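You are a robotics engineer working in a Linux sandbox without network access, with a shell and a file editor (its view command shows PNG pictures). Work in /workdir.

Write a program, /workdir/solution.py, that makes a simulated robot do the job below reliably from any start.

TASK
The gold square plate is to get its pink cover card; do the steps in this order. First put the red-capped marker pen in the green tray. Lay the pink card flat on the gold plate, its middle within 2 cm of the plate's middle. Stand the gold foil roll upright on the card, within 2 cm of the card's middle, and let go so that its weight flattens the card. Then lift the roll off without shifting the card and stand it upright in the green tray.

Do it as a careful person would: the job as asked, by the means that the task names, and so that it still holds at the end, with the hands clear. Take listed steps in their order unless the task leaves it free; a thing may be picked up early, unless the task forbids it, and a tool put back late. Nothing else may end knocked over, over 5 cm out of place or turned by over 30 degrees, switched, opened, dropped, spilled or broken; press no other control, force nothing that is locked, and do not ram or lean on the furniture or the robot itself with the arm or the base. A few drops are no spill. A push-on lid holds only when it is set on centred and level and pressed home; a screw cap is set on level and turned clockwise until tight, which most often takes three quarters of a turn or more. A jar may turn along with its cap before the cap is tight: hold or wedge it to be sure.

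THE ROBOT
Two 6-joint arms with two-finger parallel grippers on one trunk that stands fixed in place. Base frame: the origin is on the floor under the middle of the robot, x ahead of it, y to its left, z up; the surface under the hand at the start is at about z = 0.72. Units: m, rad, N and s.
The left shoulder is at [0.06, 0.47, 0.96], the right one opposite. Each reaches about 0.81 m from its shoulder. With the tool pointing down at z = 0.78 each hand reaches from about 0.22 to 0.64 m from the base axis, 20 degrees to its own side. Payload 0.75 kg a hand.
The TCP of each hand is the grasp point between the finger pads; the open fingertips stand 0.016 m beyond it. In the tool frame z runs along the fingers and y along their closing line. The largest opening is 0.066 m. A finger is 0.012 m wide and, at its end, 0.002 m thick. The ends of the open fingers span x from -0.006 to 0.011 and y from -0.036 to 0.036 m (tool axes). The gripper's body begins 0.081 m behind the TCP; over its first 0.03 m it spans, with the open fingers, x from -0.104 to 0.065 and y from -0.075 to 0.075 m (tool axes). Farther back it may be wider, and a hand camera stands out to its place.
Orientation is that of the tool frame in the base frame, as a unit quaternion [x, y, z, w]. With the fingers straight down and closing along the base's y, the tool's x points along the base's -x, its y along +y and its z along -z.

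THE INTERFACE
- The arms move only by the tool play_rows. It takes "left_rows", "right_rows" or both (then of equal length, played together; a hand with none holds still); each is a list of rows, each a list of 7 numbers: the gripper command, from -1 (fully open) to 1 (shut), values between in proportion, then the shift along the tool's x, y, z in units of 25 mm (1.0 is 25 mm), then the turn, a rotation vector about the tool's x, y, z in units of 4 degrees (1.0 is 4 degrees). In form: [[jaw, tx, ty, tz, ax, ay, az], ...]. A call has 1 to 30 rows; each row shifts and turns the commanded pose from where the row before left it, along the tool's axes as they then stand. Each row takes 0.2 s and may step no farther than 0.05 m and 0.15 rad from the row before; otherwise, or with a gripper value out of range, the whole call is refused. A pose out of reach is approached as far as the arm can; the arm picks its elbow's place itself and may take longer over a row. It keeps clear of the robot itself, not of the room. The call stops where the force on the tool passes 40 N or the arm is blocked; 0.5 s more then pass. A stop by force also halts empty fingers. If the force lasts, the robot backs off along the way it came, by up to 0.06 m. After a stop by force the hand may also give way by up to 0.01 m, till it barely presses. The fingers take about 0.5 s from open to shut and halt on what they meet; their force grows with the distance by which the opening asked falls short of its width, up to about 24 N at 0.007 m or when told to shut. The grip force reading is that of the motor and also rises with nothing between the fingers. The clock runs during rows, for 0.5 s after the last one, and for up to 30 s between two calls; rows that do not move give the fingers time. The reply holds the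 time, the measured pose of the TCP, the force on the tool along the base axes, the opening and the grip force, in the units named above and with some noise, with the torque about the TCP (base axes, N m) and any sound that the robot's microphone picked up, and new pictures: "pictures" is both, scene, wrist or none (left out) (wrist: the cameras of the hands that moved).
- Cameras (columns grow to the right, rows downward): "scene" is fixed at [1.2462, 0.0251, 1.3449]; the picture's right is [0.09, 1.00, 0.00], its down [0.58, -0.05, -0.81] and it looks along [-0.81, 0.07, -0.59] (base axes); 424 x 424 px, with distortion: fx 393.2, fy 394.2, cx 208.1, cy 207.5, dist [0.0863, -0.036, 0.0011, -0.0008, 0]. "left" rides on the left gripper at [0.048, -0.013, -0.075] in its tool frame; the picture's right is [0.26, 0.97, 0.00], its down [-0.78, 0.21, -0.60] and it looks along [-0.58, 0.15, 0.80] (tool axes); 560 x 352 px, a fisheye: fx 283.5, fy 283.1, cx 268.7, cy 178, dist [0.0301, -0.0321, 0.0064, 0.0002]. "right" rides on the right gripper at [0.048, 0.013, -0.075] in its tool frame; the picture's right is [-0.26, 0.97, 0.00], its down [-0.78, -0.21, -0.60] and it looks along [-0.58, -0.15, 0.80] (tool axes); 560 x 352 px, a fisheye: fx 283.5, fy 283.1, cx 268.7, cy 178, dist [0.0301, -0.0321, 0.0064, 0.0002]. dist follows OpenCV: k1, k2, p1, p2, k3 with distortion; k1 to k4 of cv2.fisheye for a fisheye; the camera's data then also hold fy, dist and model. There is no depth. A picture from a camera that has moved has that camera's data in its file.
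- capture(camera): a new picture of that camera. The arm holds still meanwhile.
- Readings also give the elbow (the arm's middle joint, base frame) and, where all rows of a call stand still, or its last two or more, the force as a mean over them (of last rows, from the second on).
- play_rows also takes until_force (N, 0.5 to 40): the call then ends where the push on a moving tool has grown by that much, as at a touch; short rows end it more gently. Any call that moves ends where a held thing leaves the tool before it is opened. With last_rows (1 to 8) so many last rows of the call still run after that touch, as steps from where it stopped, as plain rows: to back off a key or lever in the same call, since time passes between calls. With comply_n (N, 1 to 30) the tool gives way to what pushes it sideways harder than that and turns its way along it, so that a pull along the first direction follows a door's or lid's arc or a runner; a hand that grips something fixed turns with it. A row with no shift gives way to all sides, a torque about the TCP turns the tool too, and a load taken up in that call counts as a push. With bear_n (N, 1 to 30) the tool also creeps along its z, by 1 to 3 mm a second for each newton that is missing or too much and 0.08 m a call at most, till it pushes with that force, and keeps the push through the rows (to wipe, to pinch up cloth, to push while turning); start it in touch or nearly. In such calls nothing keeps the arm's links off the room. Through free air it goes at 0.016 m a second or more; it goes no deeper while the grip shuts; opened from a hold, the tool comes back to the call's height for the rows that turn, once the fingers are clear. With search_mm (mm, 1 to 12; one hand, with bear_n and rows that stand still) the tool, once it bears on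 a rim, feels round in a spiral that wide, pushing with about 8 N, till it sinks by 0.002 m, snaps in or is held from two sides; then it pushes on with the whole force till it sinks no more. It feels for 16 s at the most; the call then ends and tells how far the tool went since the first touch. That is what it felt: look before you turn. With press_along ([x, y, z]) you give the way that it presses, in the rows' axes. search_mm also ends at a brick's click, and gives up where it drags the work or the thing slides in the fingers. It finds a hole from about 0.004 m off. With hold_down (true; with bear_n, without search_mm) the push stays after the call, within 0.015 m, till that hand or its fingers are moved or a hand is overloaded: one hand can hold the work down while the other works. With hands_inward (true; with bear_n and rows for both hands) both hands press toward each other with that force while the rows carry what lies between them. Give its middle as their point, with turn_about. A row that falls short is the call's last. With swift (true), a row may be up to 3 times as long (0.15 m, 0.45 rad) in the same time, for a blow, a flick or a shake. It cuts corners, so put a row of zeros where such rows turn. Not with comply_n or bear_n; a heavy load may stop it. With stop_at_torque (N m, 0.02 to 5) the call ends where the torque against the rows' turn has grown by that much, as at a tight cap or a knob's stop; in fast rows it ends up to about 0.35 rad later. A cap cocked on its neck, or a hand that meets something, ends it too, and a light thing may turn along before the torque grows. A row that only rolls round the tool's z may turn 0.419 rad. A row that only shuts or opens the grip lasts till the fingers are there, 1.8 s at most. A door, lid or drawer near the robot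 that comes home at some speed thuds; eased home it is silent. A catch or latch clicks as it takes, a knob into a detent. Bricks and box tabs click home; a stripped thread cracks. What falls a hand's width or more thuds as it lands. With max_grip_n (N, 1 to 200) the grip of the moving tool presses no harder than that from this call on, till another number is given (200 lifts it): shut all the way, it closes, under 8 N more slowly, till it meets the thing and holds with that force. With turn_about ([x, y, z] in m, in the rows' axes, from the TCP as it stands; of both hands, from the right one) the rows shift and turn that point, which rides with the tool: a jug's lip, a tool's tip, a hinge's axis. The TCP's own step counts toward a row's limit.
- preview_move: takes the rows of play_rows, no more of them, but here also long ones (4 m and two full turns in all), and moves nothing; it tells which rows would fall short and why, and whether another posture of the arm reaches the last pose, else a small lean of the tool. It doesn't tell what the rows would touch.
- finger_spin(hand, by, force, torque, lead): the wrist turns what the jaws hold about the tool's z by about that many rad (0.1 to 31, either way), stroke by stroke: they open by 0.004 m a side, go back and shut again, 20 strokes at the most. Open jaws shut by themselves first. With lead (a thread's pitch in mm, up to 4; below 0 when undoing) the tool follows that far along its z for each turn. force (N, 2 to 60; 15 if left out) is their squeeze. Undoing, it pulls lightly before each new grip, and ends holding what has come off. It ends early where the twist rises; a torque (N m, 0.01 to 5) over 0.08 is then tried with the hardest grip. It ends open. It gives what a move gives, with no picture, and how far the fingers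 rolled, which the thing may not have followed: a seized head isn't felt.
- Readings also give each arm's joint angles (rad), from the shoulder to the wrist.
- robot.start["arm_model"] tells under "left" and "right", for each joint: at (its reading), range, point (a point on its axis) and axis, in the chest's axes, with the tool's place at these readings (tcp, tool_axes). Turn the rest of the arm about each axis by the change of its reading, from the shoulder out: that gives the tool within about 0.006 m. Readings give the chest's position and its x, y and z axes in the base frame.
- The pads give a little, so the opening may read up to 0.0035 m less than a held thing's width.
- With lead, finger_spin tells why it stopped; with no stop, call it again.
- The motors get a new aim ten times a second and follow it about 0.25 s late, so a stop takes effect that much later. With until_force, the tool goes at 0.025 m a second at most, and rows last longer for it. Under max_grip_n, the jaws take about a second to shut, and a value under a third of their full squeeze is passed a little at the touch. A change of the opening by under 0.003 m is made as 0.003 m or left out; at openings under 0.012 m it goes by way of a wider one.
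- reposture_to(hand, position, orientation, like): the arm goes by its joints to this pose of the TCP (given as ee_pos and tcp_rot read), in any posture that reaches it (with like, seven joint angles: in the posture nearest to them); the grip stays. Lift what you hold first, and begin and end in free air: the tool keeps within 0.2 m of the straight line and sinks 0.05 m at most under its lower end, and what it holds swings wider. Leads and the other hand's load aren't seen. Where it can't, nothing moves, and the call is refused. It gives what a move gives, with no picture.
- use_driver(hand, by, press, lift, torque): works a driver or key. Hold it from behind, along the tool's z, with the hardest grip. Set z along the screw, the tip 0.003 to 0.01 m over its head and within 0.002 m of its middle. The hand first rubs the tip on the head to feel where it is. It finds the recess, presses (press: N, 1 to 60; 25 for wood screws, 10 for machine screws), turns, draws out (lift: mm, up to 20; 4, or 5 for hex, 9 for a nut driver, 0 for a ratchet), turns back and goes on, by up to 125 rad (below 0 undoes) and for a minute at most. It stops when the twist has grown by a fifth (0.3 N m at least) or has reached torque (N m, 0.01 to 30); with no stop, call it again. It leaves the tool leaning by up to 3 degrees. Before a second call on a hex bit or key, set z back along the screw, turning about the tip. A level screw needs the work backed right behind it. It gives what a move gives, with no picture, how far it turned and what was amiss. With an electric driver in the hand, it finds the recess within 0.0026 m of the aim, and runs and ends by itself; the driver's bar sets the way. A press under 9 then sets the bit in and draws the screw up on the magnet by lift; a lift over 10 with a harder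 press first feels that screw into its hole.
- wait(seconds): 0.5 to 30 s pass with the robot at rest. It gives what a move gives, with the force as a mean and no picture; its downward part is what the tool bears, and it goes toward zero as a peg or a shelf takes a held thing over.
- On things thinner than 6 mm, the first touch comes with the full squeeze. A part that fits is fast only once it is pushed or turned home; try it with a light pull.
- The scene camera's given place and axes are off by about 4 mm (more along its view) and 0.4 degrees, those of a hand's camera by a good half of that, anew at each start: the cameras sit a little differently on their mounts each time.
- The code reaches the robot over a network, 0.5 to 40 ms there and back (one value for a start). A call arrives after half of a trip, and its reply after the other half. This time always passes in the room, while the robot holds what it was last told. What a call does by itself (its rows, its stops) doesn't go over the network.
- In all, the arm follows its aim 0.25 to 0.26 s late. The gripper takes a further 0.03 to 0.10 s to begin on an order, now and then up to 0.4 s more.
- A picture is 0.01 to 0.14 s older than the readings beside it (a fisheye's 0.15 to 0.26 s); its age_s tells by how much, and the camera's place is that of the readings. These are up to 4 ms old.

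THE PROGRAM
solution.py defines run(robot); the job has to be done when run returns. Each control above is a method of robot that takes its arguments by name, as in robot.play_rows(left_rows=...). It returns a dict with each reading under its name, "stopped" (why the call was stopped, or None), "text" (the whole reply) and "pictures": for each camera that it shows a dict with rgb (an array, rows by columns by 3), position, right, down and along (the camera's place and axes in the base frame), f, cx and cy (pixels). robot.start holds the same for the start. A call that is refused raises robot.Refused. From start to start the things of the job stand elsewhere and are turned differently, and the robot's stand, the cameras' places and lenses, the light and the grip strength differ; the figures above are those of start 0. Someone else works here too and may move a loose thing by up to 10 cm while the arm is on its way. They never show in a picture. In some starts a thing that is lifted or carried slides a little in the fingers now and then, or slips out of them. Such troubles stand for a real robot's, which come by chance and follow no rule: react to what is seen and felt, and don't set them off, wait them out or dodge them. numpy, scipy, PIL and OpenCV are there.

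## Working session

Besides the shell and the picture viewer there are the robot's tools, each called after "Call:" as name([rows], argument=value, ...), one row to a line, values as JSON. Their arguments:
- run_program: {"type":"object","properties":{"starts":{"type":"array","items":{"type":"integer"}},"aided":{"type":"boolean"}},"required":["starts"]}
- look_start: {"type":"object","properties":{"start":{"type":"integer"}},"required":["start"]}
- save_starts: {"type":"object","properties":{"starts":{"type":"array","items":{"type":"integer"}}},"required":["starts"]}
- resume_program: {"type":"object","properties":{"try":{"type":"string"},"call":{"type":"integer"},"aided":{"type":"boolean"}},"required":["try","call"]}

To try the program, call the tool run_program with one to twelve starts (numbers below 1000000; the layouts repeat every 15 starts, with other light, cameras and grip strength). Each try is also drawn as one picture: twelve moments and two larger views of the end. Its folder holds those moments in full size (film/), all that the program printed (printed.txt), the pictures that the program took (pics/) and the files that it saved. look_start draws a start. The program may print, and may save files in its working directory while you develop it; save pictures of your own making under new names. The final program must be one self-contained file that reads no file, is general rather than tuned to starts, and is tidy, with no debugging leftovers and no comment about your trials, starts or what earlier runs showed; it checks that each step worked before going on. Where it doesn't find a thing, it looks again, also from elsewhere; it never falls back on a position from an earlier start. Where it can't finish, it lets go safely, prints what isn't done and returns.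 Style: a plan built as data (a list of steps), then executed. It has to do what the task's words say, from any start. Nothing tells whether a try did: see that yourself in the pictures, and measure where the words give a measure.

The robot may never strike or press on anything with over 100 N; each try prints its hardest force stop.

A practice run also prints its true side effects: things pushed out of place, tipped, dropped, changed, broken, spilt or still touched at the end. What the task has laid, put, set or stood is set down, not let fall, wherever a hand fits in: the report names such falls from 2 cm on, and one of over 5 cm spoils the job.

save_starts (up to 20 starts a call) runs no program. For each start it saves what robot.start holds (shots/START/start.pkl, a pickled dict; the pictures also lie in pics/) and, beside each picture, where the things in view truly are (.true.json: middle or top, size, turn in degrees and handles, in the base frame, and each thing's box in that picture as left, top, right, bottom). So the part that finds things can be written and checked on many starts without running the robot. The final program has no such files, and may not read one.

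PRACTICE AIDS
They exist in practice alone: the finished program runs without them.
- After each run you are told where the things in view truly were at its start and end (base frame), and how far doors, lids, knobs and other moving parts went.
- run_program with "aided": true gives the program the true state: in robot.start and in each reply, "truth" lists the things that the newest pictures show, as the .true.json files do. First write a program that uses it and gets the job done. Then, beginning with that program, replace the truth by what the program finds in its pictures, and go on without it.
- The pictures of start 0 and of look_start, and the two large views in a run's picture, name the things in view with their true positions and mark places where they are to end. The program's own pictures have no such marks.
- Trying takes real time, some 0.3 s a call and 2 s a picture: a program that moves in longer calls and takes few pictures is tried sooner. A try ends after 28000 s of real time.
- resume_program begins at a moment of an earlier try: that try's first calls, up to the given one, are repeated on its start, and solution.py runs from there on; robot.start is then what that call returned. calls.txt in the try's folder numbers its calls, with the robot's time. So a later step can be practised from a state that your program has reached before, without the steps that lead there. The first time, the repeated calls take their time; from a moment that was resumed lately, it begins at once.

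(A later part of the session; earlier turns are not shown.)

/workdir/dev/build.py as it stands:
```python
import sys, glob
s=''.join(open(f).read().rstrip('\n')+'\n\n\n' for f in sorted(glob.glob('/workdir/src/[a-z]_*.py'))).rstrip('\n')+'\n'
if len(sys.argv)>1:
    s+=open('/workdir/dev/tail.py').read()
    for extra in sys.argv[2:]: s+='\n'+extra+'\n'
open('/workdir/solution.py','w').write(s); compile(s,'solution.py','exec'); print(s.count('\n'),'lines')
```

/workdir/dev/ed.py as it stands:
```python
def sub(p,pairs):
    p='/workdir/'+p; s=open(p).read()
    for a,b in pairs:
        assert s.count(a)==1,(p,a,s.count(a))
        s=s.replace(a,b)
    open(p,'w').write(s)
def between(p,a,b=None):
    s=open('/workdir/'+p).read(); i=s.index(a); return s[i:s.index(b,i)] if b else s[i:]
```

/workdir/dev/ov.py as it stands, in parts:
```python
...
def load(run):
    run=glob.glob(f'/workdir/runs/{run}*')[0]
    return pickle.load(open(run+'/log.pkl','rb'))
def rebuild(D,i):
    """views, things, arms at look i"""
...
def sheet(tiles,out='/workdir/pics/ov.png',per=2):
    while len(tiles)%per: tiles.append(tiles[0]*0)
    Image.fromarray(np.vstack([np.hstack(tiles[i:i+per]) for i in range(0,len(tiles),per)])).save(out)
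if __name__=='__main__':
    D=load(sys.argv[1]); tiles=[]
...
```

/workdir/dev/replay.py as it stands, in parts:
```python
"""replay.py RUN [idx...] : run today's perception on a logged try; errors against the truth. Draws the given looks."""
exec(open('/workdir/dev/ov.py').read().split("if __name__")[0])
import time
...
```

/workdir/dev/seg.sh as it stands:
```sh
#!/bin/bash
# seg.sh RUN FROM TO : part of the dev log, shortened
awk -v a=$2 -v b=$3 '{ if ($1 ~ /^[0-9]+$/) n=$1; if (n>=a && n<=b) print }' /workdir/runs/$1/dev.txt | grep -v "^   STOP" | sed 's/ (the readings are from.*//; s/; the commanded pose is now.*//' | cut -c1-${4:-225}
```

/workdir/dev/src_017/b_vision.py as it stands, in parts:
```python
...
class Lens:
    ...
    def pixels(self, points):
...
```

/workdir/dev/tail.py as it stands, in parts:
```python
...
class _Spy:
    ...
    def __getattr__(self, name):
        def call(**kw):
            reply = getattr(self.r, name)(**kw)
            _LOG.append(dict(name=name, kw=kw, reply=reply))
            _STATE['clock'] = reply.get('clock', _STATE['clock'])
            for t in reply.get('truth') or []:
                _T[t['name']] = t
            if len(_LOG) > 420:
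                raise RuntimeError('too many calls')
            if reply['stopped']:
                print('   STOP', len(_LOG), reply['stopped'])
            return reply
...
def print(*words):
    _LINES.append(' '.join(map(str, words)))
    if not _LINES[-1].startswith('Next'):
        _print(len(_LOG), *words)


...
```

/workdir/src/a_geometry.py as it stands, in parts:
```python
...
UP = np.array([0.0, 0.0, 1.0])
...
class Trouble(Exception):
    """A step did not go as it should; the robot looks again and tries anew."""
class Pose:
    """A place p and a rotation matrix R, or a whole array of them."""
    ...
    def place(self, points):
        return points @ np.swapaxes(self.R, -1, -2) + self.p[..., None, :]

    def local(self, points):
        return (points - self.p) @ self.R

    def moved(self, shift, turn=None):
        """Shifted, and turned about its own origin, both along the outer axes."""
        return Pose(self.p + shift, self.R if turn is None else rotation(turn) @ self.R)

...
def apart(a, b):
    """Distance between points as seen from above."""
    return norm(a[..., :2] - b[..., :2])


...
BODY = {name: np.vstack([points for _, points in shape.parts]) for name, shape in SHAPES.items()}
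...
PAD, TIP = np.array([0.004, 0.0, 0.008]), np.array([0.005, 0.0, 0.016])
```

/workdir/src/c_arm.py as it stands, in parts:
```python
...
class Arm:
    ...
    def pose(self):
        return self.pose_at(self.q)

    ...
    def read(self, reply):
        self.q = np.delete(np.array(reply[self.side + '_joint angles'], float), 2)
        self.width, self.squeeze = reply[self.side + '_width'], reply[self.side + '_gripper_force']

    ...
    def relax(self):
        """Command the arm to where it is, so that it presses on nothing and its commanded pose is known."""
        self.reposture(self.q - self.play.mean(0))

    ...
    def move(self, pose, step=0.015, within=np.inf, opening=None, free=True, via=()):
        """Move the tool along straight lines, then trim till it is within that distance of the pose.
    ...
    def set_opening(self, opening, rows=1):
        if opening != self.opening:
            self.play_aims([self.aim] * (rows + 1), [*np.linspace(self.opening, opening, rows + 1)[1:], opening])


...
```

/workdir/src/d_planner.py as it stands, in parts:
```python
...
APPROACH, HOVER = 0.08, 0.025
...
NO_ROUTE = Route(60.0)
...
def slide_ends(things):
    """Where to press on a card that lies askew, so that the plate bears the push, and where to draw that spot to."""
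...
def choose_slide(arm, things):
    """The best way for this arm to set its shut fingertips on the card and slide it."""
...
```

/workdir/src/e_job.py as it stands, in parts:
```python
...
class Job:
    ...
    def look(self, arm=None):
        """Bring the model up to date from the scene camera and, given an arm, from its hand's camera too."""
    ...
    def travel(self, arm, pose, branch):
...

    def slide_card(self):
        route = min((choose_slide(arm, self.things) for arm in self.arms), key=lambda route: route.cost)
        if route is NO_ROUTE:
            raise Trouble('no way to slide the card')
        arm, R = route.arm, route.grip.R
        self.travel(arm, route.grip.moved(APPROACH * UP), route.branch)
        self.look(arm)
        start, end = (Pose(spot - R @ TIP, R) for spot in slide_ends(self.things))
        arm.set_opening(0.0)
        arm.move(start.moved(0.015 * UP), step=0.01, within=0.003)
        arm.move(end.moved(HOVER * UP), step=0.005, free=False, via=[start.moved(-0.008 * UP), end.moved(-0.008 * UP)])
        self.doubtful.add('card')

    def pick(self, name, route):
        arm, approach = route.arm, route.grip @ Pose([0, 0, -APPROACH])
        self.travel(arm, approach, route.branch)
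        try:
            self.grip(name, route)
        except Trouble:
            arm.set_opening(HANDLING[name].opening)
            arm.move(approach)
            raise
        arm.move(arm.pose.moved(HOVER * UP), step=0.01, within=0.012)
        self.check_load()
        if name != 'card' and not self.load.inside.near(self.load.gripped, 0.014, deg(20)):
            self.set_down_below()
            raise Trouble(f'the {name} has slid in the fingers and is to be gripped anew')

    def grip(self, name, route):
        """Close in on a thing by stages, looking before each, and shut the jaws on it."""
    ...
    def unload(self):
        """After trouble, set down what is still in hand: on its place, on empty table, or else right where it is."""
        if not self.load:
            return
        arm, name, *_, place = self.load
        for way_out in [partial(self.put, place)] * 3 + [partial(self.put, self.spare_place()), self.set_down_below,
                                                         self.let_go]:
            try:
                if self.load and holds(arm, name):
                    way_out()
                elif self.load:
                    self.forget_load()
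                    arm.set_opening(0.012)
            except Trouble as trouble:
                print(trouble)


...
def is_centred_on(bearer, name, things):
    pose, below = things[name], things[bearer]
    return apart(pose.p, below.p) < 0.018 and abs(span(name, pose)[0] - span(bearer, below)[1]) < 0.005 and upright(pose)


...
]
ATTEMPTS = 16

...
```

```bash
cd /workdir; for r in "120 132" "216 228" "312 325" "338 352"; do dev/seg.sh 023_start58 $r 250; echo; done
```

```text
  120 171.3 look 0.3s tray[-5,3,1] card[-6,-2,0] roll[-6,2,0] plate[-5,0,1] pen[-4,1,0] | left off [-10.9  -7.5  -0.6] [ 1.4 -0.7 -2.6] loc [-1.8  1.   2.3]
  121 173.6 move left to [691. 218. 783.] err [0.4 0.7 0.1] [ 0.1  0.3 -0.1] w 65.8/0.0 play [ 8.  1. 36. 12.]
  123 173.6 look 0.3s tray[-5,3,1] card[-5,-1,0] roll[-6,1,0] plate[-5,0,1] pen[-4,1,0] | left off [-10.7  -7.8  -1.2] [ 1.8 -0.6 -2.4] loc [-1.2  0.2  2.3]
  124 175.7 jaw 0 -> 54.9/32.7
  125 177.2 move left to [693. 217. 808.] err [0.6 0.3 2.4] [ 0.1 -0.4  0. ] w 54.9/32.9 play [21.  7. 62. 19.]
  127 177.2 look 0.7s tray[-5,3,1] card[-5,-2,0] roll![-5,0,-1] plate[-5,0,1] pen[-4,1,0] | left off [-10.6  -7.6  -3. ] [ 1.6 -0.6 -2.3] loc [-1.2  0.3  0.7] | slid [ 0.8  0.2 -0.2] [-0.1  1.5 -0.1] tilt 0
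  128 179.8 travel 0.0s left to [597.  74. 820.] dip 35 err [54.6 63.7  8.6] [-0.2 -1.5 11.9] q [0.34, 0.98, 1.06, 1.21, 0.62, -1.58] w 0.0
the left arm stopped: stopped in row 5 (left hand): the held thing left the tool
  129 181.0 jaw 12 -> 12.0/0.1
  131 190.7 travel 0.0s left to [ 310.  470. 1000.] dip 90 err [-2.6 -0.2  8.2] [-1.2 -2.5  0. ] q [-0.04, -0.36, 2.12, 0.06, 1.32, -0.03] w 12.0

  216 329.6 look 0.3s tray[-5,0,1] card[-4,3,0] roll[-5,0,0] plate[-4,2,1] pen[-4,1,0] | left off [-4.9 -4.   3.7] [ 2.5 -0.8 -0.6] loc [-1.3 -0.9  1.9]
  217 331.9 move left to [599.  74. 795.] err [-0.2  0.   0.9] [-0.2 -0.1  0. ] w 66.1/0.1 play [-22.   6.   8.  17.]
  219 331.9 look 0.4s tray[-6,1,1] card[-4,2,0] roll[-4,0,0] plate[-4,2,1] pen[-4,1,0] | left off [-4.5 -3.3  0.7] [ 2.7 -0.7 -0.5] loc [-0.4 -0.6 -0.4]
  220 333.8 jaw 0 -> 54.9/33.2
  221 335.4 move left to [601.  75. 817.] err [ 0.9 -0.7  2.8] [-0.2  0.1  0.3] w 54.9/33.0 play [-8.  2. 38. 19.]
  223 335.4 look 0.6s tray[-6,1,1] card[-5,2,0] roll![-4,0,-1] plate[-4,2,1] pen[-4,1,0] | left off [-4.8 -3.1 -0.2] [ 2.7 -0.7 -0.3] loc [-0.6 -0.7 -1.1] | slid [-0.4  0.2 -0.3] [-0.2  0.6  0.2] tilt 0
  224 339.2 travel 0.0s left to [452.  15. 807.] dip 44 err [50.3  6.2 27.8] [-2.   0.6 -5.4] q [0.96, 0.85, 1.2, -0.89, 0.76, 1.55] w 0.0
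the left arm stopped: stopped in row 11 (left hand): the held thing left the tool
  225 340.4 jaw 12 -> 12.0/0.0
  227 349.3 travel 0.0s left to [ 310.  470. 1000.] dip 90 err [ 3.5 -5.3  1.4] [-2.2 -1.  -1. ] q [-0.04, -0.33, 2.11, 0.09, 1.32, -0.06] w 12.0

  313 489.1 look 0.3s tray[-5,2,1] card[-3,0,0] roll[-5,1,1] plate[-6,1,1] pen[-4,1,0] | right off [-4.3  0.4  2.4] [ 0.7  1.5 -2.5] loc [-1.1 -0.4  0.1]
  317 492.6 move right to [456.  14. 784.] err [ 0.4 -0.9 -1. ] [-0.1  0.  -0. ] w 65.5/0.0 play [ 8. -9. 35.  2.]
  318 494.1 jaw 0 -> 53.5/32.8
  319 495.6 move right to [456.  13. 809.] err [-0.5 -0.1 -2.1] [-0.1  0.   0.4] w 53.5/32.8 play [23. -7. 67.  5.]
  321 495.6 look 0.5s tray[-5,2,1] card[-4,1,0] roll![-5,1,0] plate[-6,0,1] pen[-4,1,0] | right off [-4.6  0.3  2.3] [ 0.7  1.5 -2.5] loc [-1.2 -0.5  0.1] | slid [ 1.  -0.5  0.2] [-0.  -0.2 -0. ] tilt 179
  322 498.1 travel 0.0s right to [ 477. -160.  813.] dip 60 err [ -9.  166.   46.3] [ 2.8 -2.7 -8.5] q [0.76, 0.79, 1.13, 0.43, 0.78, -0.95] w 0.0
the right arm stopped: stopped in row 4 (right hand): the held thing left the tool
  323 499.2 jaw 12 -> 12.0/0.0
  324 505.1 travel 0.0s right to [ 310. -470. 1000.] dip 90 err [-1.6  0.9  2. ] [ 1.2 -1.7 -0. ] q [-0.01, -0.35, 2.12, 0.01, 1.34, -0.06] w 12.0

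  340 521.2 move right to [459.  18. 784.] err [-0.9 -1.8 -3. ] [-0.6  0.6  0. ] w 66.1/0.0 play [-13.  -9.  17.   1.]
  342 521.2 look 0.3s tray[-5,2,1] card[-3,0,0] roll[-5,2,1] plate[-6,0,1] pen[-4,1,0] | right off [-4.9  0.9  2.3] [ 0.8  1.5 -2.6] loc [-1.1 -0.1 -0.1]
  346 524.6 move right to [460.  17. 784.] err [-1.4  0.2 -3. ] [ 0.1 -0.1  0.6] w 66.1/0.0 play [-13.  -9.  17.   1.]
  347 526.2 jaw 0 -> 53.5/32.9
  348 527.7 move right to [459.  17. 807.] err [ 2.3 -0.1  0.6] [-0.7 -0.3  0.3] w 53.5/33.3 play [  3. -12.  50.  -5.]
  350 527.7 look 0.6s tray[-5,2,1] card[-4,0,0] roll![-5,2,0] plate[-6,0,1] pen[-4,1,0] | right off [-4.9  0.8  2.4] [ 0.8  1.5 -2.6] loc [-0.9 -0.2 -0. ] | slid [ 0.6 -0.4  0.6] [-0.1 -0.1  0. ] tilt 179
  351 530.3 travel 0.0s right to [ 477. -160.  811.] dip 60 err [ -2.1 165.1  52.7] [ 2.7 -4.3 -7.9] q [0.76, 0.79, 1.11, 0.42, 0.78, -0.98] w 0.0
the right arm stopped: stopped in row 5 (right hand): the held thing left the tool
  352 531.4 jaw 12 -> 12.0/0.1
Not done: stand the roll in the tray
```

```bash
cd /workdir; dev/seg.sh 023_start51 105 145 200 | grep -v look; python3 dev/torq2.py 023_start51 right 105 145; python3 dev/torq.py runs/023_* | cut -c1-220
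```

```text
  106 153.4 travel 0.0s right to [469.  30. 841.] dip 36 err [1.6 0.  0.2] [-0.4 -0.2  0.1] q [0.99, 0.78, 1.4, -1.35, 0.38, 1.66] w 66.0
  111 155.7 move right to [493.  45. 821.] err [-2.3  0.4  0.1] [-0.4 -0.2  0.4] w 66.0/0.1 play [ 0. -2. 25.  5.]
  115 158.9 move right to [525.  63. 794.] err [ 1.4 -0.  -0.4] [ 0.1  0.1 -0.1] w 66.0/0.1 play [ 0. -2. 25.  5.]
  121 162.3 move right to [525.  64. 794.] err [ 0.6 -0.7 -3.1] [-0.  -0.2 -0.1] w 66.0/0.0 play [ 0. -2. 25.  5.]
  122 163.8 jaw 0 -> 53.9/23.9
  123 165.3 move right to [525.  63. 816.] err [ 1.9 -0.7 -1.8] [-0.1  0.2 -0.4] w 53.9/24.2 play [19. -9. 63.  6.]
  127 168.1 travel 0.0s right to [ 530. -361.  811.] dip 35 err [  1.5 409.5  -3.9] [ 2.   2.  92.6] q [0.92, 1.03, 1.0, -1.0, 0.44, 1.3] w 53.9
the right arm stopped: stopped in row 5 (right hand): the force on the tool passed its limit at 40 N
  129 170.0 travel 0.0s right to [ 530. -361.  811.] dip 35 err [  1.5 407.9  -3.8] [ 2.   2.1 92.2] q [0.92, 1.02, 1.01, -1.0, 0.44, 1.31] w 53.9
the right arm stopped: stopped in row 3 (right hand): the force on the tool passed its limit at 40 N
  131 172.0 travel 0.0s right to [ 530. -361.  811.] dip 35 err [  1.9 403.2  -6.3] [ 2.2  2.7 91.4] q [0.92, 1.02, 1.02, -1.0, 0.45, 1.32] w 53.9
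the right arm stopped: stopped in row 4 (right hand): the force on the tool passed its limit at 40 N
  133 174.0 travel 0.0s right to [ 530. -361.  811.] dip 35 err [  3.5 400.8  -5.3] [ 2.5  2.2 90.6] q [0.92, 1.02, 1.03, -1.01, 0.45, 1.35] w 53.9
the right arm stopped: stopped in row 4 (right hand): the force on the tool passed its limit at 40 N
  134 179.5 travel 0.0s right to [436. -57. 807.] dip 35 err [1.1 0.9 3. ] [ 1.1 -0.7  0.1] q [1.12, 1.0, 1.08, -0.96, 1.34, 2.06] w 53.9
  137 181.9 move right to [436. -57. 794.] err [-1.4  0.2  0.3] [ 0.3 -0.2 -0.1] w 53.9/23.8 play [ 7.  3. 58. 17.]
  138 183.9 move right to [436. -57. 778.] err [ 1.6 -0.6  1.9] [ 0.3 -0.1 -0.2] w 53.9/24.3 play [ 7.  3. 58. 17.]
  140 188.5 move right to [401. -35. 830.] err [ -2.1  -4.7 -16.5] [-1.7  0.5 -0.3] w 66.0/0.1 play [ 6. -2. 36.  6.]
  144 198.3 travel 0.0s right to [ 310. -470. 1000.] dip 90 err [-0.2 -2.1  2.1] [-0.5 -0.6 -0.2] q [-0.02, -0.34, 2.11, 0.03, 1.36, 0.0] w 66.0
Next: stand the roll in the tray
105 q [0.46, 1.66] 0.73 lag [-2. -1.  3. 16. 11. -8.] dq [ 653.  815. -471. -909. -619. 1089.] F [-15.   1.   3.] tau [-1.2 -0.8  3.4  0.5  2.3  0. ]  
106 q [0.78, 1.4] 0.38 lag [ -5.   4.  -1.  18.   5. -21.] dq [ 349.  323. -257. -491. -344.  576.] F [-14.  -1.   6.] tau [-1.4 -2.2  1.7  0.2  1.3  0. ]  
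111 q [0.9, 1.24] 0.38 lag [ 4. -1.  7.  2.  4. -4.] dq [ -23.  117. -165.  108.   -7. -124.] F [-18.   0.   8.] tau [-1.  -2.6  1.9  0.2  1.5  0. ]  
114 q [1.08, 0.98] 0.39 lag [  1.   4.  -1.  23.   3. -24.] dq [ -32.  180. -259.  168.    9. -194.] F [-20.  -2.   9.] tau [-2.6 -2.7  1.6  0.1  2.1  0. ]  
115 q [1.08, 0.98] 0.38 lag [ -6.  30. -11.  27.   5. -27.] dq [  0.   0.   0. -12.  -6.  14.] F [ 9.  1. -5.] tau [ 1.1  2.1 -0.3  0.  -0.9  0. ]  
118 q [1.08, 0.98] 0.39 lag [ -5.  32.  -7.  25.   5. -29.] dq [  0.   0.   0.  36.  11. -40.] F [-9. -1. -1.] tau [-1.4  2.2  2.7  0.3  1.2  0. ]  
119 q [1.08, 0.98] 0.39 lag [ -5.  37. -10.  34.  11. -35.] dq [ 2.  0.  0. -7. -4. 10.] F [ 5. -0. -4.] tau [ 0.1  1.7  0.1  0.  -0.4  0. ]  
120 q [1.08, 0.98] 0.38 lag [ -4.  42. -13.  42.  11. -41.] dq [ 2.  0.  0. -3. -3.  5.] F [ 9. -0. -7.] tau [ 0.6  3.1  0.3  0.1 -0.7  0. ]  
121 q [1.08, 0.98] 0.38 lag [  2.  47. -13.  16.   9. -17.] dq [ -2.   0.   4. -35.  -2.  32.] F [ 22.   1. -11.] tau [ 2.5  4.  -1.1  0.  -2.1  0. ]  
122 q [1.08, 0.98] 0.38 lag [  2.  47. -13.  18.   9. -21.] dq [ 0.  0.  0.  2.  0. -4.] F [10.  1. -2.] tau [ 1.6 -0.2 -1.7 -0.1 -1.2  0. ] load 
123 q [1.03, 0.98] 0.41 lag [  0.  65. -13.  22.   5. -20.] dq [  -2.  -44.    2.   99.   25. -103.] F [ 24.   0. -16.] tau [ 1.9  7.7  0.7  0.3 -1.9  0. ] load 
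126 q [1.03, 1.0] 0.44 lag [ 0. -0.  0. -0.  0.  0.] dq [-10.  -7.  17.   7.  35.  37.] F [-15.  -0.   1.] tau [-1.4  1.4  3.4  0.4  1.8  0. ] load STOP
127 q [1.03, 1.0] 0.44 lag [ 0. 43.  3. 10.  1. -2.] dq [ 0.  2.  4. -7. -4. 16.] F [16. -0. -7.] tau [ 1.1  2.4 -1.2 -0.1 -1.5  0. ] load 
128 q [1.02, 1.01] 0.44 lag [0. 0. 0. 0. 0. 0.] dq [ 0. -3.  7.  2.  5.  2.] F [-15.  -1.   1.] tau [-1.7  1.8  3.5  0.4  1.9  0. ] load STOP
129 q [1.02, 1.01] 0.44 lag [  0.  41.  -3.  12.   5. -12.] dq [ 0.  0. -2. -5.  0.  6.] F [ 6. -1. -5.] tau [-0.6  2.4  0.5  0.1 -0.2  0. ] load 
130 q [1.02, 1.02] 0.45 lag [ 0. -0.  0.  0.  0.  0.] dq [-3. -4. 14.  3.  7.  2.] F [-18.  -2.   1.] tau [-2.4  2.3  4.4  0.5  2.4  0. ] load STOP
131 q [1.02, 1.02] 0.45 lag [  0.  41.  -3.  15.   5. -13.] dq [ 0.  0. -2. -2.  0.  5.] F [ 8.  0. -6.] tau [ 0.9  2.6  0.3  0.1 -0.7  0. ] load 
132 q [1.02, 1.03] 0.46 lag [ 0. -0.  0. -0. -0.  0.] dq [ -2.  -3.   5. -17.   6.  30.] F [ 4.  0. -1.] tau [ 0.5  0.3 -0.6 -0.  -0.5  0. ] load STOP
133 q [1.02, 1.03] 0.45 lag [  0.  41.  -1.  17.   3. -18.] dq [ 0.  0.  0.  0. -2.  0.] F [ 8. -1. -4.] tau [ 0.1  1.4 -0.5 -0.1 -0.7  0. ] load 
134 q [1.0, 1.08] 1.34 lag [ -3.   7.   4.   6. -10.   0.] dq [195. -20.  51.  52. 881. 709.] F [-1. -0.  3.] tau [-0.3 -1.3 -0.4 -0.3  0.4  0. ] load 
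137 q [1.04, 1.06] 1.35 lag [-0.  6. 18.  6. -9.  2.] dq [  6.  39. -19.   6.  11.   5.] F [-21.  -1.   4.] tau [-3.7  1.3  4.6  1.   4.1  0. ] load 
138 q [1.07, 1.04] 1.34 lag [ 1.  3. 17. 16.  0. -4.] dq [ -6.  35. -20.  -2. -11.  10.] F [-22.   1.   7.] tau [-2.8  0.3  4.4  1.   4.5  0. ] load 
139 q [1.07, 1.03] 1.34 lag [ 1.  3. 12. 14.  0. -4.] dq [ 0.  0. -5. -2.  0.  0.] F [-21.   1.   7.] tau [-2.8 -0.1  3.9  0.8  4.3  0. ]  
140 q [1.02, 1.02] 1.45 lag [-2. 56.  7.  4.  1.  1.] dq [ 79. -49. -14.  45. 114. -36.] F [-0. -2. -9.] tau [-1.1  4.8  2.2  1.  -0.6  0. ]  
143 q [0.06, 1.86] 1.38 lag [ 1. 39. -3.  0. -0.  0.] dq [ -934.  -958.   843.   733.   -74. -1573.] F [16.  1.  1.] tau [ 0.8 -0.4 -4.9 -0.1 -3.1  0. ]  
144 q [-0.34, 2.11] 1.36 lag [ 2. 27. -1. -5.  3.  3.] dq [-276. -409.  252.  213.  -17. -464.] F [12.  1.  4.] tau [ 0.1 -0.4 -4.3  0.2 -2.5  0. ]  
start33 l lo [-1.6  -2.96 -4.14 -0.55 -2.93 -0.07] hi [1.15 5.33 4.51 0.57 3.39 0.09] maxF 30.0 min elbow 1.028 loaded sh/el [-2.25 -2.54] [6.92 6.33]
start33 r lo [-1.54 -3.16 -4.92 -0.27 -3.92 -0.06] hi [1.17 1.81 5.79 0.35 3.95 0.07] maxF 31.0 min elbow 0.878 loaded sh/el [-4.89 -4.5 ] [7.66 5.27]
start35 l lo [-1.38 -2.65 -4.23 -0.71 -2.86 -0.07] hi [1.24 3.41 5.08 0.72 3.58 0.07] maxF 24.0 min elbow 1.035 loaded sh/el [-2.46 -2.  ] [6.35 4.95]
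start35 r lo [-1.46 -2.52 -4.37 -0.46 -3.6  -0.1 ] hi [0.78 2.12 5.88 0.4  4.25 0.09] maxF 33.0 min elbow 0.873 loaded sh/el [-2.19 -1.7 ] [6.5  4.82]
start37 l lo [-1.48 -2.47 -4.31 -0.79 -3.04 -0.07] hi [1.82 2.86 5.08 0.49 4.01 0.06] maxF 27.0 min elbow 0.908 loaded sh/el [-2.09 -5.11] [6.42 5.88]
start37 r lo [-2.31 -3.54 -5.43 -0.21 -4.85 -0.03] hi [1.07 2.15 6.19 0.67 4.46 0.07] maxF 33.0 min elbow 0.826 loaded sh/el [-0.86 -3.12] [4.94 2.91]
start38 l lo [-3.09 -1.99 -4.41 -0.69 -3.   -0.06] hi [1.29 2.56 5.57 1.05 4.14 0.04] maxF 30.0 min elbow 0.981 loaded sh/el [-4.92 -5.31] [6.91 7.32]
start38 r lo [-1.21 -1.14 -4.66 -0.23 -3.53 -0.06] hi [0.77 1.4  5.53 0.27 3.65 0.07] maxF 24.0 min elbow 1.101 loaded sh/el  
start40 l lo [-0.96 -3.52 -4.33 -0.42 -3.22 -0.06] hi [1.43 4.96 4.84 0.28 3.36 0.07] maxF 31.0 min elbow 0.993 loaded sh/el [-2.35 -3.21] [7.59 5.76]
start40 r lo [-0.24 -0.52 -4.24 -0.7  -3.03 -0.06] hi [1.34 2.02 5.03 0.32 3.37 0.06] maxF 24.0 min elbow 0.981 loaded sh/el [-0.97  0.48] [5.17 5.77]
start41 l lo [-1.57 -2.45 -4.48 -1.02 -3.21 -0.04] hi [1.69 3.18 5.09 0.75 3.69 0.07] maxF 24.0 min elbow 1.114 loaded sh/el [-3.01 -2.26] [6.38 6.94]
start41 r lo [-0.7  -1.8  -3.9  -0.18 -3.18 -0.06] hi [0.67 2.19 5.1  0.5  3.2  0.05] maxF 24.0 min elbow 1.065 loaded sh/el [-2.38 -0.68] [6.29 5.78]
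start45 l lo [-2.07 -2.16 -4.3  -1.18 -3.83 -0.09] hi [3.07 3.34 4.67 0.56 3.43 0.08] maxF 27.0 min elbow 1.011 loaded sh/el [-2.37 -4.96] [8.08 6.45]
start45 r lo [-1.44 -0.66 -4.61 -0.06 -3.55 -0.06] hi [0.68 2.49 5.85 0.58 4.21 0.07] maxF 33.0 min elbow 0.738 loaded sh/el [-1.97 -2.09] [5.11 6.37]
start49 l lo [-2.48 -2.89 -5.21 -0.48 -4.33 -0.08] hi [2.39 3.84 4.02 0.57 3.61 0.1 ] maxF 28.0 min elbow 0.909 loaded sh/el [-2.48 -3.21] [4.59 5.45]
start49 r lo [-1.77 -2.06 -4.73 -0.22 -3.82 -0.06] hi [0.83 2.77 5.44 0.73 3.56 0.09] maxF 30.0 min elbow 1.014 loaded sh/el [-1.48 -3.11] [5.15 4.6 ]
start51 l lo [-1.68 -2.59 -3.98 -0.87 -2.72 -0.06] hi [1.45 5.01 3.72 0.57 2.7  0.06] maxF 27.0 min elbow 1.012 loaded sh/el [-3.46 -6.73] [4.19 6.05]
start51 r lo [-1.58 -2.6  -4.35 -0.41 -3.13 -0.07] hi [1.04 3.81 4.91 0.35 3.68 0.08] maxF 28.0 min elbow 0.977 loaded sh/el [-3.66 -4.23] [7.49 4.63]
start55 l lo [-0.9  -3.55 -3.92 -0.52 -2.79 -0.06] hi [1.15 4.93 3.88 0.35 3.04 0.08] maxF 30.0 min elbow 0.991 loaded sh/el [-4.04 -1.58] [7.13 6.61]
start55 r lo [-1.82 -0.97 -4.21 -0.16 -3.25 -0.07] hi [1.28 3.1  4.97 0.53 3.32 0.07] maxF 27.0 min elbow 0.892 loaded sh/el [-2.08 -6.06] [6.88 6.06]
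start58 l lo [-1.81 -2.28 -4.16 -0.49 -3.09 -0.07] hi [1.63 3.43 4.43 0.55 3.19 0.05] maxF 27.0 min elbow 0.784 loaded sh/el [-3.42 -3.52] [6.75 5.54]
start58 r lo [-1.07 -1.94 -4.72 -0.36 -3.85 -0.07] hi [0.8  1.98 5.1  0.24 3.51 0.07] maxF 28.0 min elbow 0.979 loaded sh/el [-2.33 -5.83] [7.22 3.86]
start60 l lo [-1.77 -1.93 -4.22 -1.15 -3.47 -0.06] hi [2.52 3.54 4.37 0.6  3.37 0.08] maxF 27.0 min elbow 0.995 loaded sh/el [-3.18 -3.95] [7.8 5.3]
start60 r lo [-1.11 -2.8  -4.69 -0.75 -3.45 -0.08] hi [2.22 2.36 5.07 0.34 3.45 0.08] maxF 30.0 min elbow 0.859 loaded sh/el [-3.72 -4.97] [7.13 4.92]
```

```bash
cd /workdir; python3 - <<'EOF'
exec(open('dev/ed.py').read())
sub('src/e_job.py',[
(between('src/e_job.py','    def slide_card(self','    def pick('),'''    def slide_card(self):
        """Set the shut fingertips on the card and draw it to the plate's middle, in a few strokes if need be."""
        route = min((choose_slide(arm, self.things) for arm in self.arms), key=lambda route: route.cost)
        if route is NO_ROUTE:
            raise Trouble('no way to slide the card')
        arm, R, press = route.arm, route.grip.R, -0.008 * UP
        self.travel(arm, route.grip.moved(APPROACH * UP), route.branch)
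        for _ in range(3):
            self.look(arm)
            start, end = (Pose(spot - R @ TIP, R) for spot in slide_ends(self.things))
            if 'card' in self.doubtful or apart(start.p, end.p) < 0.007:
                return
            arm.set_opening(0.0)
            arm.move(start.moved(0.015 * UP), step=0.01, within=0.003)
            self.things['card'] = self.things['card'].moved(end.p - start.p)
            self.doubtful.add('card')
            arm.move(end.moved(APPROACH * UP), step=0.005, free=False, via=[start.moved(press), end.moved(press)])

'''),
("""                    arm.set_opening(0.012)
""","""                    arm.set_opening(0.012)
                    arm.relax()
"""),
("apart(pose.p, below.p) < 0.018","apart(pose.p, below.p) < 0.016"),
("ATTEMPTS = 16","ATTEMPTS = 36"),
])
sub('dev/tail.py',[("len(_LOG) > 420","len(_LOG) > 700")])
EOF
python3 dev/build.py dev "_REACHED = 3"
```

```text
1671 lines
```

Call:
resume_program(try="023_start58", call=352, aided=true)

```text
start 58: the program ran to its end; ended at 632 s after 96 calls; force stops 0; side effects: foil roll tipped; lot card doesn't lie flat; foil roll was let fall 5 cm into its place; picture: runs/024_start58/film.png
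truly, at the start (base frame, m): marker pen middle [0.452, 0.122, 0.729], turned -59.0 degrees; tray middle [0.538, -0.172, 0.737], turned 9.0 degrees; lot card middle [0.699, 0.213, 0.804], turned 156.0 degrees; blanking plate middle [0.605, 0.073, 0.724], turned -29.0 degrees; foil roll middle [0.699, 0.213, 0.761], turned 156.0 degrees
truly, at the end (base frame, m): marker pen middle [0.546, -0.189, 0.733], turned -159.0 degrees; tray middle [0.538, -0.172, 0.737], turned 9.0 degrees; lot card middle [0.728, 0.074, 0.728], turned 45.0 degrees; blanking plate middle [0.604, 0.073, 0.724], turned -32.0 degrees; foil roll middle [0.506, -0.014, 0.748], turned 141.0 degrees
56    STOP 56 stopped in row 10 (left hand): the held thing left the tool; the commanded pose is now the measured one
56 the left arm stopped: stopped in row 10 (left hand): the held thing left the tool; the commanded pose is now the measured one
62 the card lies off the plate, where it cannot be taken up
63 the card lies off the plate, where it cannot be taken up
64 the card lies off the plate, where it cannot be taken up
65 the card lies off the plate, where it cannot be taken up
66 the card lies off the plate, where it cannot be taken up
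67 the card lies off the plate, where it cannot be taken up
68 the card lies off the plate, where it cannot be taken up
69 the card lies off the plate, where it cannot be taken up
70 the card lies off the plate, where it cannot be taken up
71 the card lies off the plate, where it cannot be taken up
72 the card lies off the plate, where it cannot be taken up
73 the card lies off the plate, where it cannot be taken up
74 the card lies off the plate, where it cannot be taken up
75 the card lies off the plate, where it cannot be taken up
76 the card lies off the plate, where it cannot be taken up
77 the card lies off the plate, where it cannot be taken up
78 the card lies off the plate, where it cannot be taken up
79 the card lies off the plate, where it cannot be taken up
80 the card lies off the plate, where it cannot be taken up
81 the card lies off the plate, where it cannot be taken up
82 the card lies off the plate, where it cannot be taken up
83 the card lies off the plate, where it cannot be taken up
84 the card lies off the plate, where it cannot be taken up
85 the card lies off the plate, where it cannot be taken up
86 the card lies off the plate, where it cannot be taken up
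87 the card lies off the plate, where it cannot be taken up
88 the card lies off the plate, where it cannot be taken up
89 the card lies off the plate, where it cannot be taken up
90 the card lies off the plate, where it cannot be taken up
91 the card lies off the plate, where it cannot be taken up
92 the card lies off the plate, where it cannot be taken up
93 the card lies off the plate, where it cannot be taken up
94 the card lies off the plate, where it cannot be taken up
94 Not done: lay the card on the plate; stand the roll on the card; stand the roll in the tray
```

```bash
cd /workdir; dev/seg.sh 024_start58 0 64 220; python3 dev/slips.py runs/024_start58
```

```text
    1 537.6 travel 0.0s right to [ 310. -470. 1000.] dip 90 err [-4.7 -0.3  2.5] [ 0.6 -1.2 -0.5] q [-0.01, -0.37, 2.14, 0.01, 1.35, -0.0] w 66.1
    2 537.6 look 0.7s tray[-5,2,1] card[-8,6,-9] roll[-4,1,1] pen[-4,1,0] plate[2,16,0]
Next: lay the card on the plate
    3 544.2 travel 0.0s left to [603.  91. 827.] dip 60 err [ 0.2  1.8 -2.3] [0.1 0.1 0.3] q [0.58, 0.94, 0.94, 0.15, 0.76, -0.29] w 66.1
    5 544.2 look 0.3s tray[-5,3,1] card[-10,8,0] roll[-10,6,0] pen[-4,1,0] plate[3,15,1] | left off [-10.    7.8  -5.9] [ 1.2  0.4 -1.1] loc [-0.6  0.5 -0.2]
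    6 550.3 travel 0.0s left to [ 310.  470. 1000.] dip 90 err [0.6 0.9 3.9] [ 0. -1. -0.] q [0.02, -0.33, 2.1, 0.0, 1.34, 0.04] w 66.1
    7 550.3 look 0.1s tray[-5,2,1] card[-5,-1,0] roll[-3,1,1] pen[-4,1,0] plate[3,15,1]
Next: stand the roll on the card
    9 559.3 travel 0.0s left to [486.  87. 841.] dip 45 err [ 1.3 -0.1 -2.8] [0.2 0.4 0.1] q [0.5, 0.81, 1.25, 0.92, 1.0, -1.71] w 66.1
   11 559.3 look 0.4s tray[-5,5,1] card[-11,10,0] roll[-9,4,0] pen[-6,0,0] plate[3,14,1] | left off [-15.1   4.1  -5.1] [ 1.1 -0.1 -1.2] loc [-1.5 -0.9  0.2]
   13 559.3 look 0.3s tray[-5,6,1] card[-11,10,0] roll[-9,4,0] pen[-5,0,0] plate[4,13,1] | left off [-15.6   3.8  -5.1] [ 1.2 -0.1 -1.2] loc [-1.7 -1.   0.3]
   14 561.6 move left to [476.  66. 816.] err [-0.5 -0.3  0.2] [ 0.1 -0.1  0. ] w 66.1/0.1 play [ 5. -6. 28.  7.]
   16 561.6 look 0.4s tray[-5,4,1] card[-11,9,0] roll[-9,3,1] pen[-4,1,0] plate[5,13,1] | left off [-15.4   3.5  -5.1] [ 1.1 -0.2 -1.3] loc [-1.3 -1.1  0.2]
   17 564.0 move left to [470.  34. 784.] err [ 0.2  1.1 -1.2] [ 0.2 -0.1  0.1] w 66.1/0.0 play [ 5. -6. 28.  7.]
   19 564.0 look 0.4s tray[-5,4,1] card[-10,9,0] roll[-8,4,1] pen[-4,1,0] plate[5,12,1] | left off [-14.9   2.9  -4.8] [ 0.4  0.2 -1.5] loc [-0.9 -1.3  0. ]
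   20 565.9 jaw 0 -> 53.5/33.3
   21 567.5 move left to [472.  33. 808.] err [-1.1  1.4 -4.4] [ 0.6  0.1 -0.6] w 53.5/33.0 play [21. -9. 62. 10.]
   23 567.5 look 0.8s tray[-5,4,1] card[-10,8,0] roll![-9,3,-1] pen[-4,1,0] plate[5,11,1] | left off [-14.2   3.1  -5.4] [ 0.4  0.2 -1.6] loc [-0.6 -1.2 -0.4] | slid [0.1 0.  0.3] [-0.1  2.   0.1] tilt 179
   24 571.1 travel 0.0s left to [603.  94. 819.] dip 42 err [1.5 1.2 6.3] [-0.1 -0.3  0.1] q [0.45, 0.95, 1.04, 0.92, 0.66, -1.32] w 53.5
   26 571.1 look 0.9s tray[-4,4,1] card[-8,4,0] roll![-7,3,-1] pen[-4,0,0] plate[5,11,1] | left off [-12.8  -1.4  -6.5] [ 1.7 -0.2 -1.9] loc [ 0.3 -2.4 -0.4] | slid [3.4 0.3 2.9] [ 0.5 -0.8 -0.6] tilt 176
   27 573.3 move left to [605.  89. 811.] err [-0.7 -1.2 -0. ] [-0.1 -0.1 -0.1] w 53.5/32.9 play [13. -7. 58. 13.]
   28 575.3 move left to [605.  89. 795.] err [ 2.2 -1.7  4. ] [-0.4 -0.4 -0.1] w 53.5/33.0 play [13. -7. 58. 13.]
   30 579.8 move left to [593. 119. 853.] err [ -2.3   2.7 -15.5] [ 1.1  1.1 -0.4] w 65.8/0.0 play [11. -9. 40.  6.]
   32 579.8 look 0.3s tray[-5,2,1] card[-6,3,0] roll[-6,2,0] pen[-4,0,0] plate[5,11,1] | left off [-11.8  -2.3  -5. ] [ 1.6 -0.4 -2.1] loc [ 0.9 -2.9  0.6]
   34 588.5 travel 0.0s left to [ 310.  470. 1000.] dip 90 err [-2.6 -1.9  2.7] [-0.6 -0.7 -0.3] q [-0.02, -0.33, 2.11, 0.04, 1.34, -0.0] w 65.8
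   35 588.5 look 0.1s tray[-5,2,1] card[-5,-1,0] roll[-5,0,0] pen[-4,1,0] plate[5,11,1]
Next: stand the roll in the tray
   37 597.9 travel 0.0s left to [582. 132. 852.] dip 45 err [ 1.  -0.6  3.8] [-0.2 -0.2 -0. ] q [0.43, 0.73, 1.35, 0.92, 0.54, -1.26] w 65.8
   39 597.9 look 0.4s tray[-5,3,1] card[-6,3,0] roll[-6,2,0] pen[-5,-1,0] plate[5,10,1] | left off [-11.5  -2.5  -3.7] [ 1.8 -0.2 -2.2] loc [ 0.9 -2.2  1.4]
   41 597.9 look 0.3s tray[-5,3,1] card[-6,3,0] roll[-5,2,0] pen[-5,0,0] plate[5,10,1] | left off [-11.2  -2.8  -3.5] [ 1.9 -0.1 -2.3] loc [ 1.1 -2.3  1.6]
   42 600.4 move left to [594. 113. 827.] err [-0.4  0.4 -0.2] [0.2 0.1 0.4] w 65.8/0.1 play [ 6. -4. 37.  8.]
   44 600.4 look 0.3s tray[-6,3,1] card[-6,3,0] roll[-5,2,0] pen[-4,0,0] plate[5,10,1] | left off [-10.7  -3.7  -3.9] [ 1.8  0.1 -2.2] loc [ 1.5 -2.8  1.2]
   45 602.8 move left to [610.  86. 795.] err [ 0.5  1.4 -0.9] [ 0.4  0.1 -0.1] w 65.8/0.1 play [ 6. -4. 37.  8.]
   47 602.8 look 0.4s tray[-5,2,1] card[-6,2,0] roll[-5,1,0] pen[-3,1,0] plate[5,10,1] | left off [-10.7  -3.8  -6.3] [ 1.6 -0.2 -2.2] loc [ 1.5 -3.  -0.6]
   51 606.5 move left to [610.  85. 795.] err [-0.4 -1.  -1.7] [-0.2  0.   0. ] w 65.8/0.0 play [ 6. -4. 37.  8.]
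   52 608.0 jaw 0 -> 54.6/33.1
   53 609.6 move left to [610.  84. 818.] err [0.8 1.1 0.1] [ 0.4 -0.3  0. ] w 54.6/32.6 play [20. -1. 67. 13.]
   55 609.6 look 0.8s tray[-6,3,1] card[-7,2,0] roll![-5,2,0] pen[-4,0,0] plate[5,10,1] | left off [-10.1  -3.7  -5.9] [ 1.7 -0.2 -2.1] loc [ 1.7 -3.  -0.1] | slid [ 0.7  0.3 -0.6] [ 0.  -0.2  0. ] tilt 179
   56 613.6 travel 0.0s left to [485.   1. 807.] dip 45 err [19.   3.6 26.4] [-1.4 -2.   3.1] q [0.62, 0.88, 1.14, 0.96, 0.73, -1.48] w 0.0
the left arm stopped: stopped in row 10 (left hand): the held thing left the tool
   57 614.7 jaw 12 -> 12.0/0.1
   60 624.3 travel 0.0s left to [ 310.  470. 1000.] dip 90 err [-0.9 -1.4  2.9] [-0.  -0.6 -0.5] q [-0.01, -0.34, 2.11, 0.03, 1.34, -0.0] w 12.0
   62 625.6 look 0.5s tray[-5,2,1] card[-9,5,-7] roll[-2,-3,0] pen[-4,1,0] plate[-4,0,1]
Next: lay the card on the plate
the card lies off the plate, where it cannot be taken up
   63 625.6 look 0.4s tray[-5,2,1] card[-8,5,-7] roll[-1,-4,0] pen[-4,1,0] plate[-4,0,1]
Next: lay the card on the plate
the card lies off the plate, where it cannot be taken up
   64 625.6 look 0.4s tray[-5,3,1] card[-9,5,-7] roll[3,-7,0] pen[-4,1,0] plate[-4,0,1]
Next: lay the card on the plate
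the card lies off the plate, where it cannot be taken up
== 024_start58
56 STOP stopped in row 10 (left hand): the held thing left the tool; the commanded 
  56 card moved [114.  -9.  -2.] tilt 7
  56 (grip at 52) held roll shifted tool [36.2 -5.4 55.6] world [ -2.4 -17.3 -64.3] tilt 90 w 0.0 z 0.748
```

View /workdir/runs/024_start58/film.png

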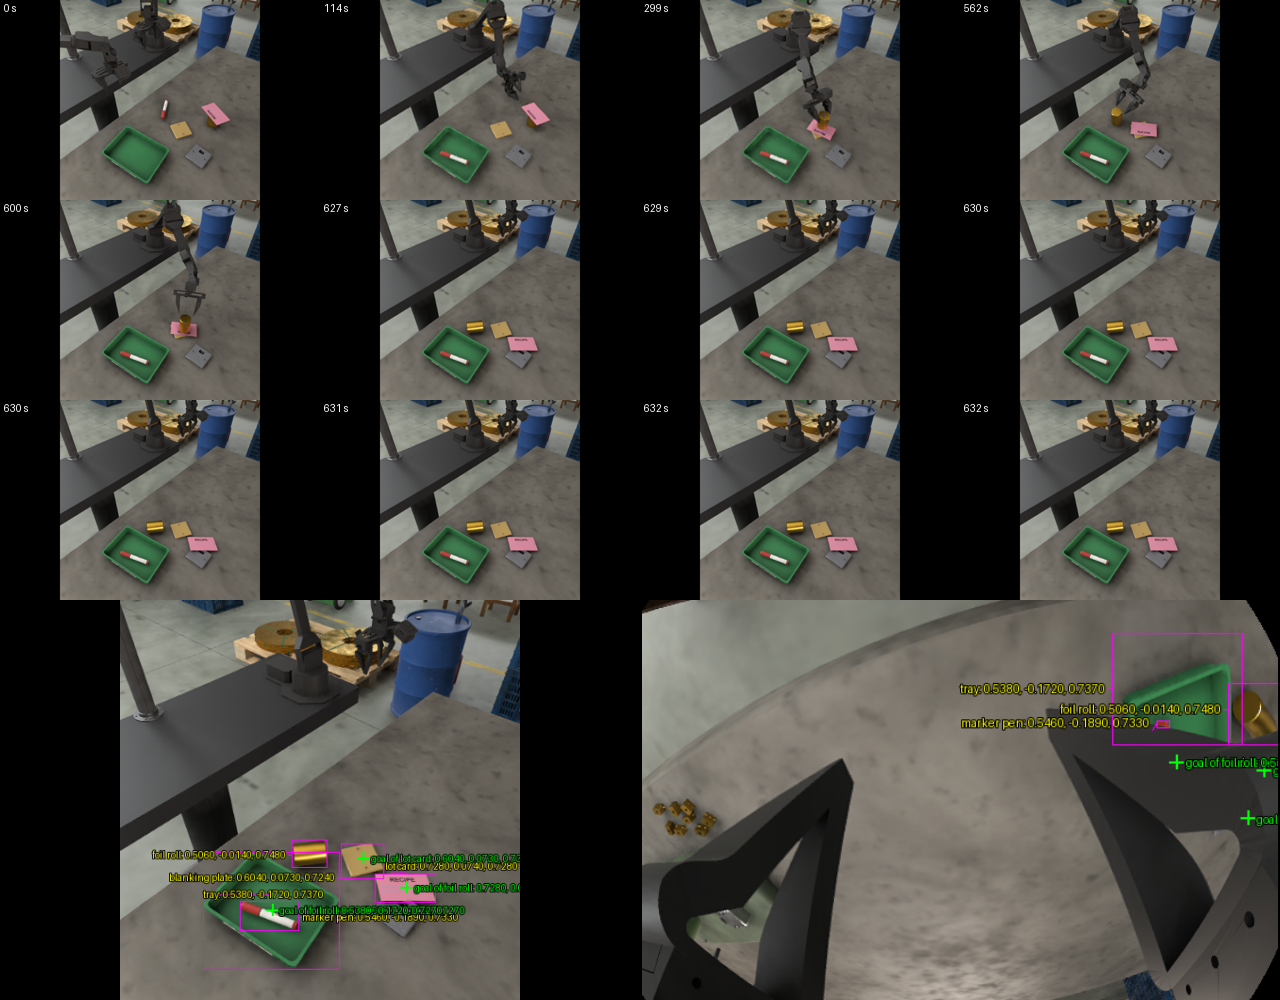

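```bash
cd /workdir; python3 - <<'EOF'
import pickle,glob
for f in sorted(glob.glob('runs/*/log.pkl')):
    if f<'runs/011': continue
    D=pickle.load(open(f,'rb')); t=[x for l in D['log'] for x in (l['reply'].get('truth') or []) if x['name']=='foil roll']
    if t and max(x['tilt'] for x in t)>45: print(f, max(x['tilt'] for x in t), t[-1])
EOF
dev/seg.sh 023_start35 140 182 200 | grep -v move
```

```text
runs/012_start0/log.pkl 90 {'name': 'foil roll', 'centre': [0.515, -0.002, 0.748], 'size': [0.056, 0.056, 0.083], 'yaw': -139.0, 'tilt': 90, 'foot_top_z': [0.709, 0.787]}
runs/014_start0/log.pkl 90 {'name': 'foil roll', 'centre': [0.515, -0.002, 0.748], 'size': [0.056, 0.056, 0.083], 'yaw': -139.0, 'tilt': 90, 'foot_top_z': [0.709, 0.787]}
runs/015_start0/log.pkl 90 {'name': 'foil roll', 'centre': [0.698, -0.184, 0.765], 'size': [0.056, 0.056, 0.083], 'yaw': 98.0, 'tilt': 0, 'foot_top_z': [0.724, 0.807]}
runs/023_start35/log.pkl 90 {'name': 'foil roll', 'centre': [0.637, -0.245, 0.765], 'size': [0.056, 0.056, 0.083], 'yaw': -140.0, 'tilt': 0, 'foot_top_z': [0.724, 0.807]}
runs/023_start58/log.pkl 180 {'name': 'foil roll', 'centre': [0.479, 0.028, 0.761], 'size': [0.056, 0.056, 0.083], 'yaw': 34.0, 'tilt': 180, 'foot_top_z': [0.72, 0.803]}
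runs/024_start58/log.pkl 180 {'name': 'foil roll', 'centre': [0.506, -0.014, 0.748], 'size': [0.056, 0.056, 0.083], 'yaw': 141.0, 'tilt': 90, 'foot_top_z': [0.713, 0.783]}
  142 192.7 look 0.6s tray[5,-5,1] card[6,-6,0] roll![6,-6,-3] plate[7,-6,1] pen[5,-7,0] | left off [ 2.8 -7.3 -0.6] [-2.8  0.3  3. ] loc [-1.  -0.2 -1.9] | slid [-0.1  0.1  0.1] [-0.1 -0.1  0.1] tilt
  143 196.7 travel 0.0s left to [454. -15. 809.] dip 60 err [ 1.6 -5.5  7.9] [-1.3 -0.7 -0.2] q [1.01, 0.89, 1.07, -0.53, 0.86, 1.06] w 0.0
the left arm stopped: stopped in row 11 (left hand): the held thing left the tool
  144 197.8 jaw 12 -> 12.1/0.0
  145 204.1 travel 0.0s left to [ 310.  470. 1000.] dip 90 err [-0.3 -2.   7.2] [-1.3 -2.1 -0.3] q [-0.02, -0.38, 2.13, 0.0, 1.36, -0.09] w 12.1
  147 205.4 look 0.4s tray[5,-5,1] card[6,-6,0] roll[6,-3,0] plate[7,-6,1] pen[5,-7,0]
Next: stand the roll in the tray
  149 214.7 travel 0.0s right to [ 460. -115.  825.] dip 63 err [-1.   1.2 -0.7] [-0.1  0.   0.1] q [0.67, 0.61, 1.57, 0.38, 0.65, 1.8] w 65.6
  151 214.7 look 0.3s tray[5,-5,1] card[6,-6,0] roll[5,-4,0] plate[7,-6,1] pen[5,-7,0] | right off [ 9.4 -6.1  7.2] [ 3.6  1.1 -5.3] loc [-0.3  0.8  0.8]
  153 214.7 look 0.3s tray[5,-5,1] card[6,-6,0] roll[5,-4,0] plate[7,-6,1] pen[5,-7,0] | right off [ 9.8 -5.7  6.4] [ 3.7  1.3 -5.3] loc [0.  0.9 0.1]
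  156 217.0 look 0.2s tray[4,-5,1] card[6,-6,0] roll[5,-3,0] plate[7,-6,1] pen[5,-7,0] | right off [10.8 -6.9  6.2] [ 3.5  1.1 -5.4] loc [0.1 0.5 0. ]
  159 219.4 look 0.3s tray[5,-5,1] card[6,-6,0] roll[5,-2,0] plate[7,-6,1] pen[6,-7,0] | right off [10.9 -6.8  6.9] [ 3.5  1.4 -5.5] loc [-0.2  0.6  0.5]
  160 221.2 jaw 0 -> 55.2/33.1
  163 222.7 look 0.7s tray[5,-5,1] card[6,-6,0] roll![4,-2,-1] plate[7,-6,1] pen[5,-7,0] | right off [10.1 -6.   7. ] [ 3.6  1.3 -5.3] loc [-0.3  0.7  0.5] | slid [-0.6 -0.1  0.1] [-0.3  0.5  0.3] til
  166 239.5 travel 0.1s right to [ 637. -255.  802.] dip 25 err [1.6 2.1 3.5] [-0.5 -0.5  0.4] q [0.14, 0.95, 1.34, 1.51, 0.9, -2.21] w 55.0
  168 239.5 look 0.8s tray[5,-5,1] card[6,-6,0] roll![5,-4,0] plate[7,-6,1] pen[5,-6,0] | right off [ 16.2 -22.1  10.9] [ 3.3  0.3 -5.9] loc [-0.3 -0.2  0.6] | slid [ 0.6 -0.3  0.3] [-0.2  2.  -0.3] t
  177 250.4 look 0.3s tray[6,-6,1] card[5,-6,0] roll[4,-5,0] plate[7,-6,1] pen[5,-6,0] | right off [ 15.6 -23.6  10.1] [ 3.1 -0.5 -6.1] loc [-1.  -0.8  0.1]
  179 262.8 travel 0.0s right to [ 310. -470. 1000.] dip 90 err [ 0.1 -1.1  3.8] [ 0.2 -0.6  0.6] q [0.06, -0.33, 2.11, -0.09, 1.39, 0.0] w 65.8
  180 262.8 look 0.1s tray[5,-5,1] card[6,-6,0] roll[2,-5,1] plate[7,-6,1] pen[5,-6,0]
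The job is done.
```

```bash
cd /workdir; cat > dev/crop.py <<'EOF'
"""crop.py NAME RUN:idx,idx ... : crops round a thing in the pictures of these looks"""
exec(open('/workdir/dev/ov.py').read().split("if __name__")[0])
tiles=[]; name=sys.argv[1]
for a in sys.argv[2:]:
    run,idx=a.split(':'); D=load(run)
    for i in map(int,idx.split(',')):
        views,things,arms,arm=rebuild(D,i)
        for v,pic in views:
            uv=v.lens.pixels(v.camera.local(things[name].place(BODY[name]))); c=(uv.min(0)+uv.max(0))/2; h=max(np.ptp(uv,axis=0).max()*0.7,12)
            M=np.array([[100/h,0,100-c[0]*100/h],[0,100/h,100-c[1]*100/h]]); t=cv2.warpAffine((255*(pic['rgb']/255)**0.7).astype(np.uint8),M,(200,200),flags=cv2.INTER_CUBIC)
            cv2.putText(t,f'{run[-2:]}:{i}',(3,14),0,0.5,(0,255,255),1); tiles.append(t)
sheet(tiles,'/workdir/pics/crop.png',6)
EOF
grep look runs/023_start58/dev.txt | awk '$1>130 && $1<150 || $1>238 && $1<256 {print $1}' | tr '\n' ' '; python3 dev/crop.py roll 023_start58:111,133,137,140,143,241,246,251,302,305 023_start35:147,151,156,159 024_start58:62,7
```

```text
133 137 141 144 147 242 246 248 251 254 Traceback (most recent call last):
  File "/workdir/dev/crop.py", line 7, in <module>
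    views,things,arms,arm=rebuild(D,i)
                          ~~~~~~~^^^^^
  File "<string>", line 12, in rebuild
KeyError: 'model'
```

```bash
cd /workdir; python3 dev/crop.py roll 023_start58:120,133,137,141,144,242,246,251,313 023_start35:147,151,156,159 024_start58:62,7
```

```text
(no output)
```

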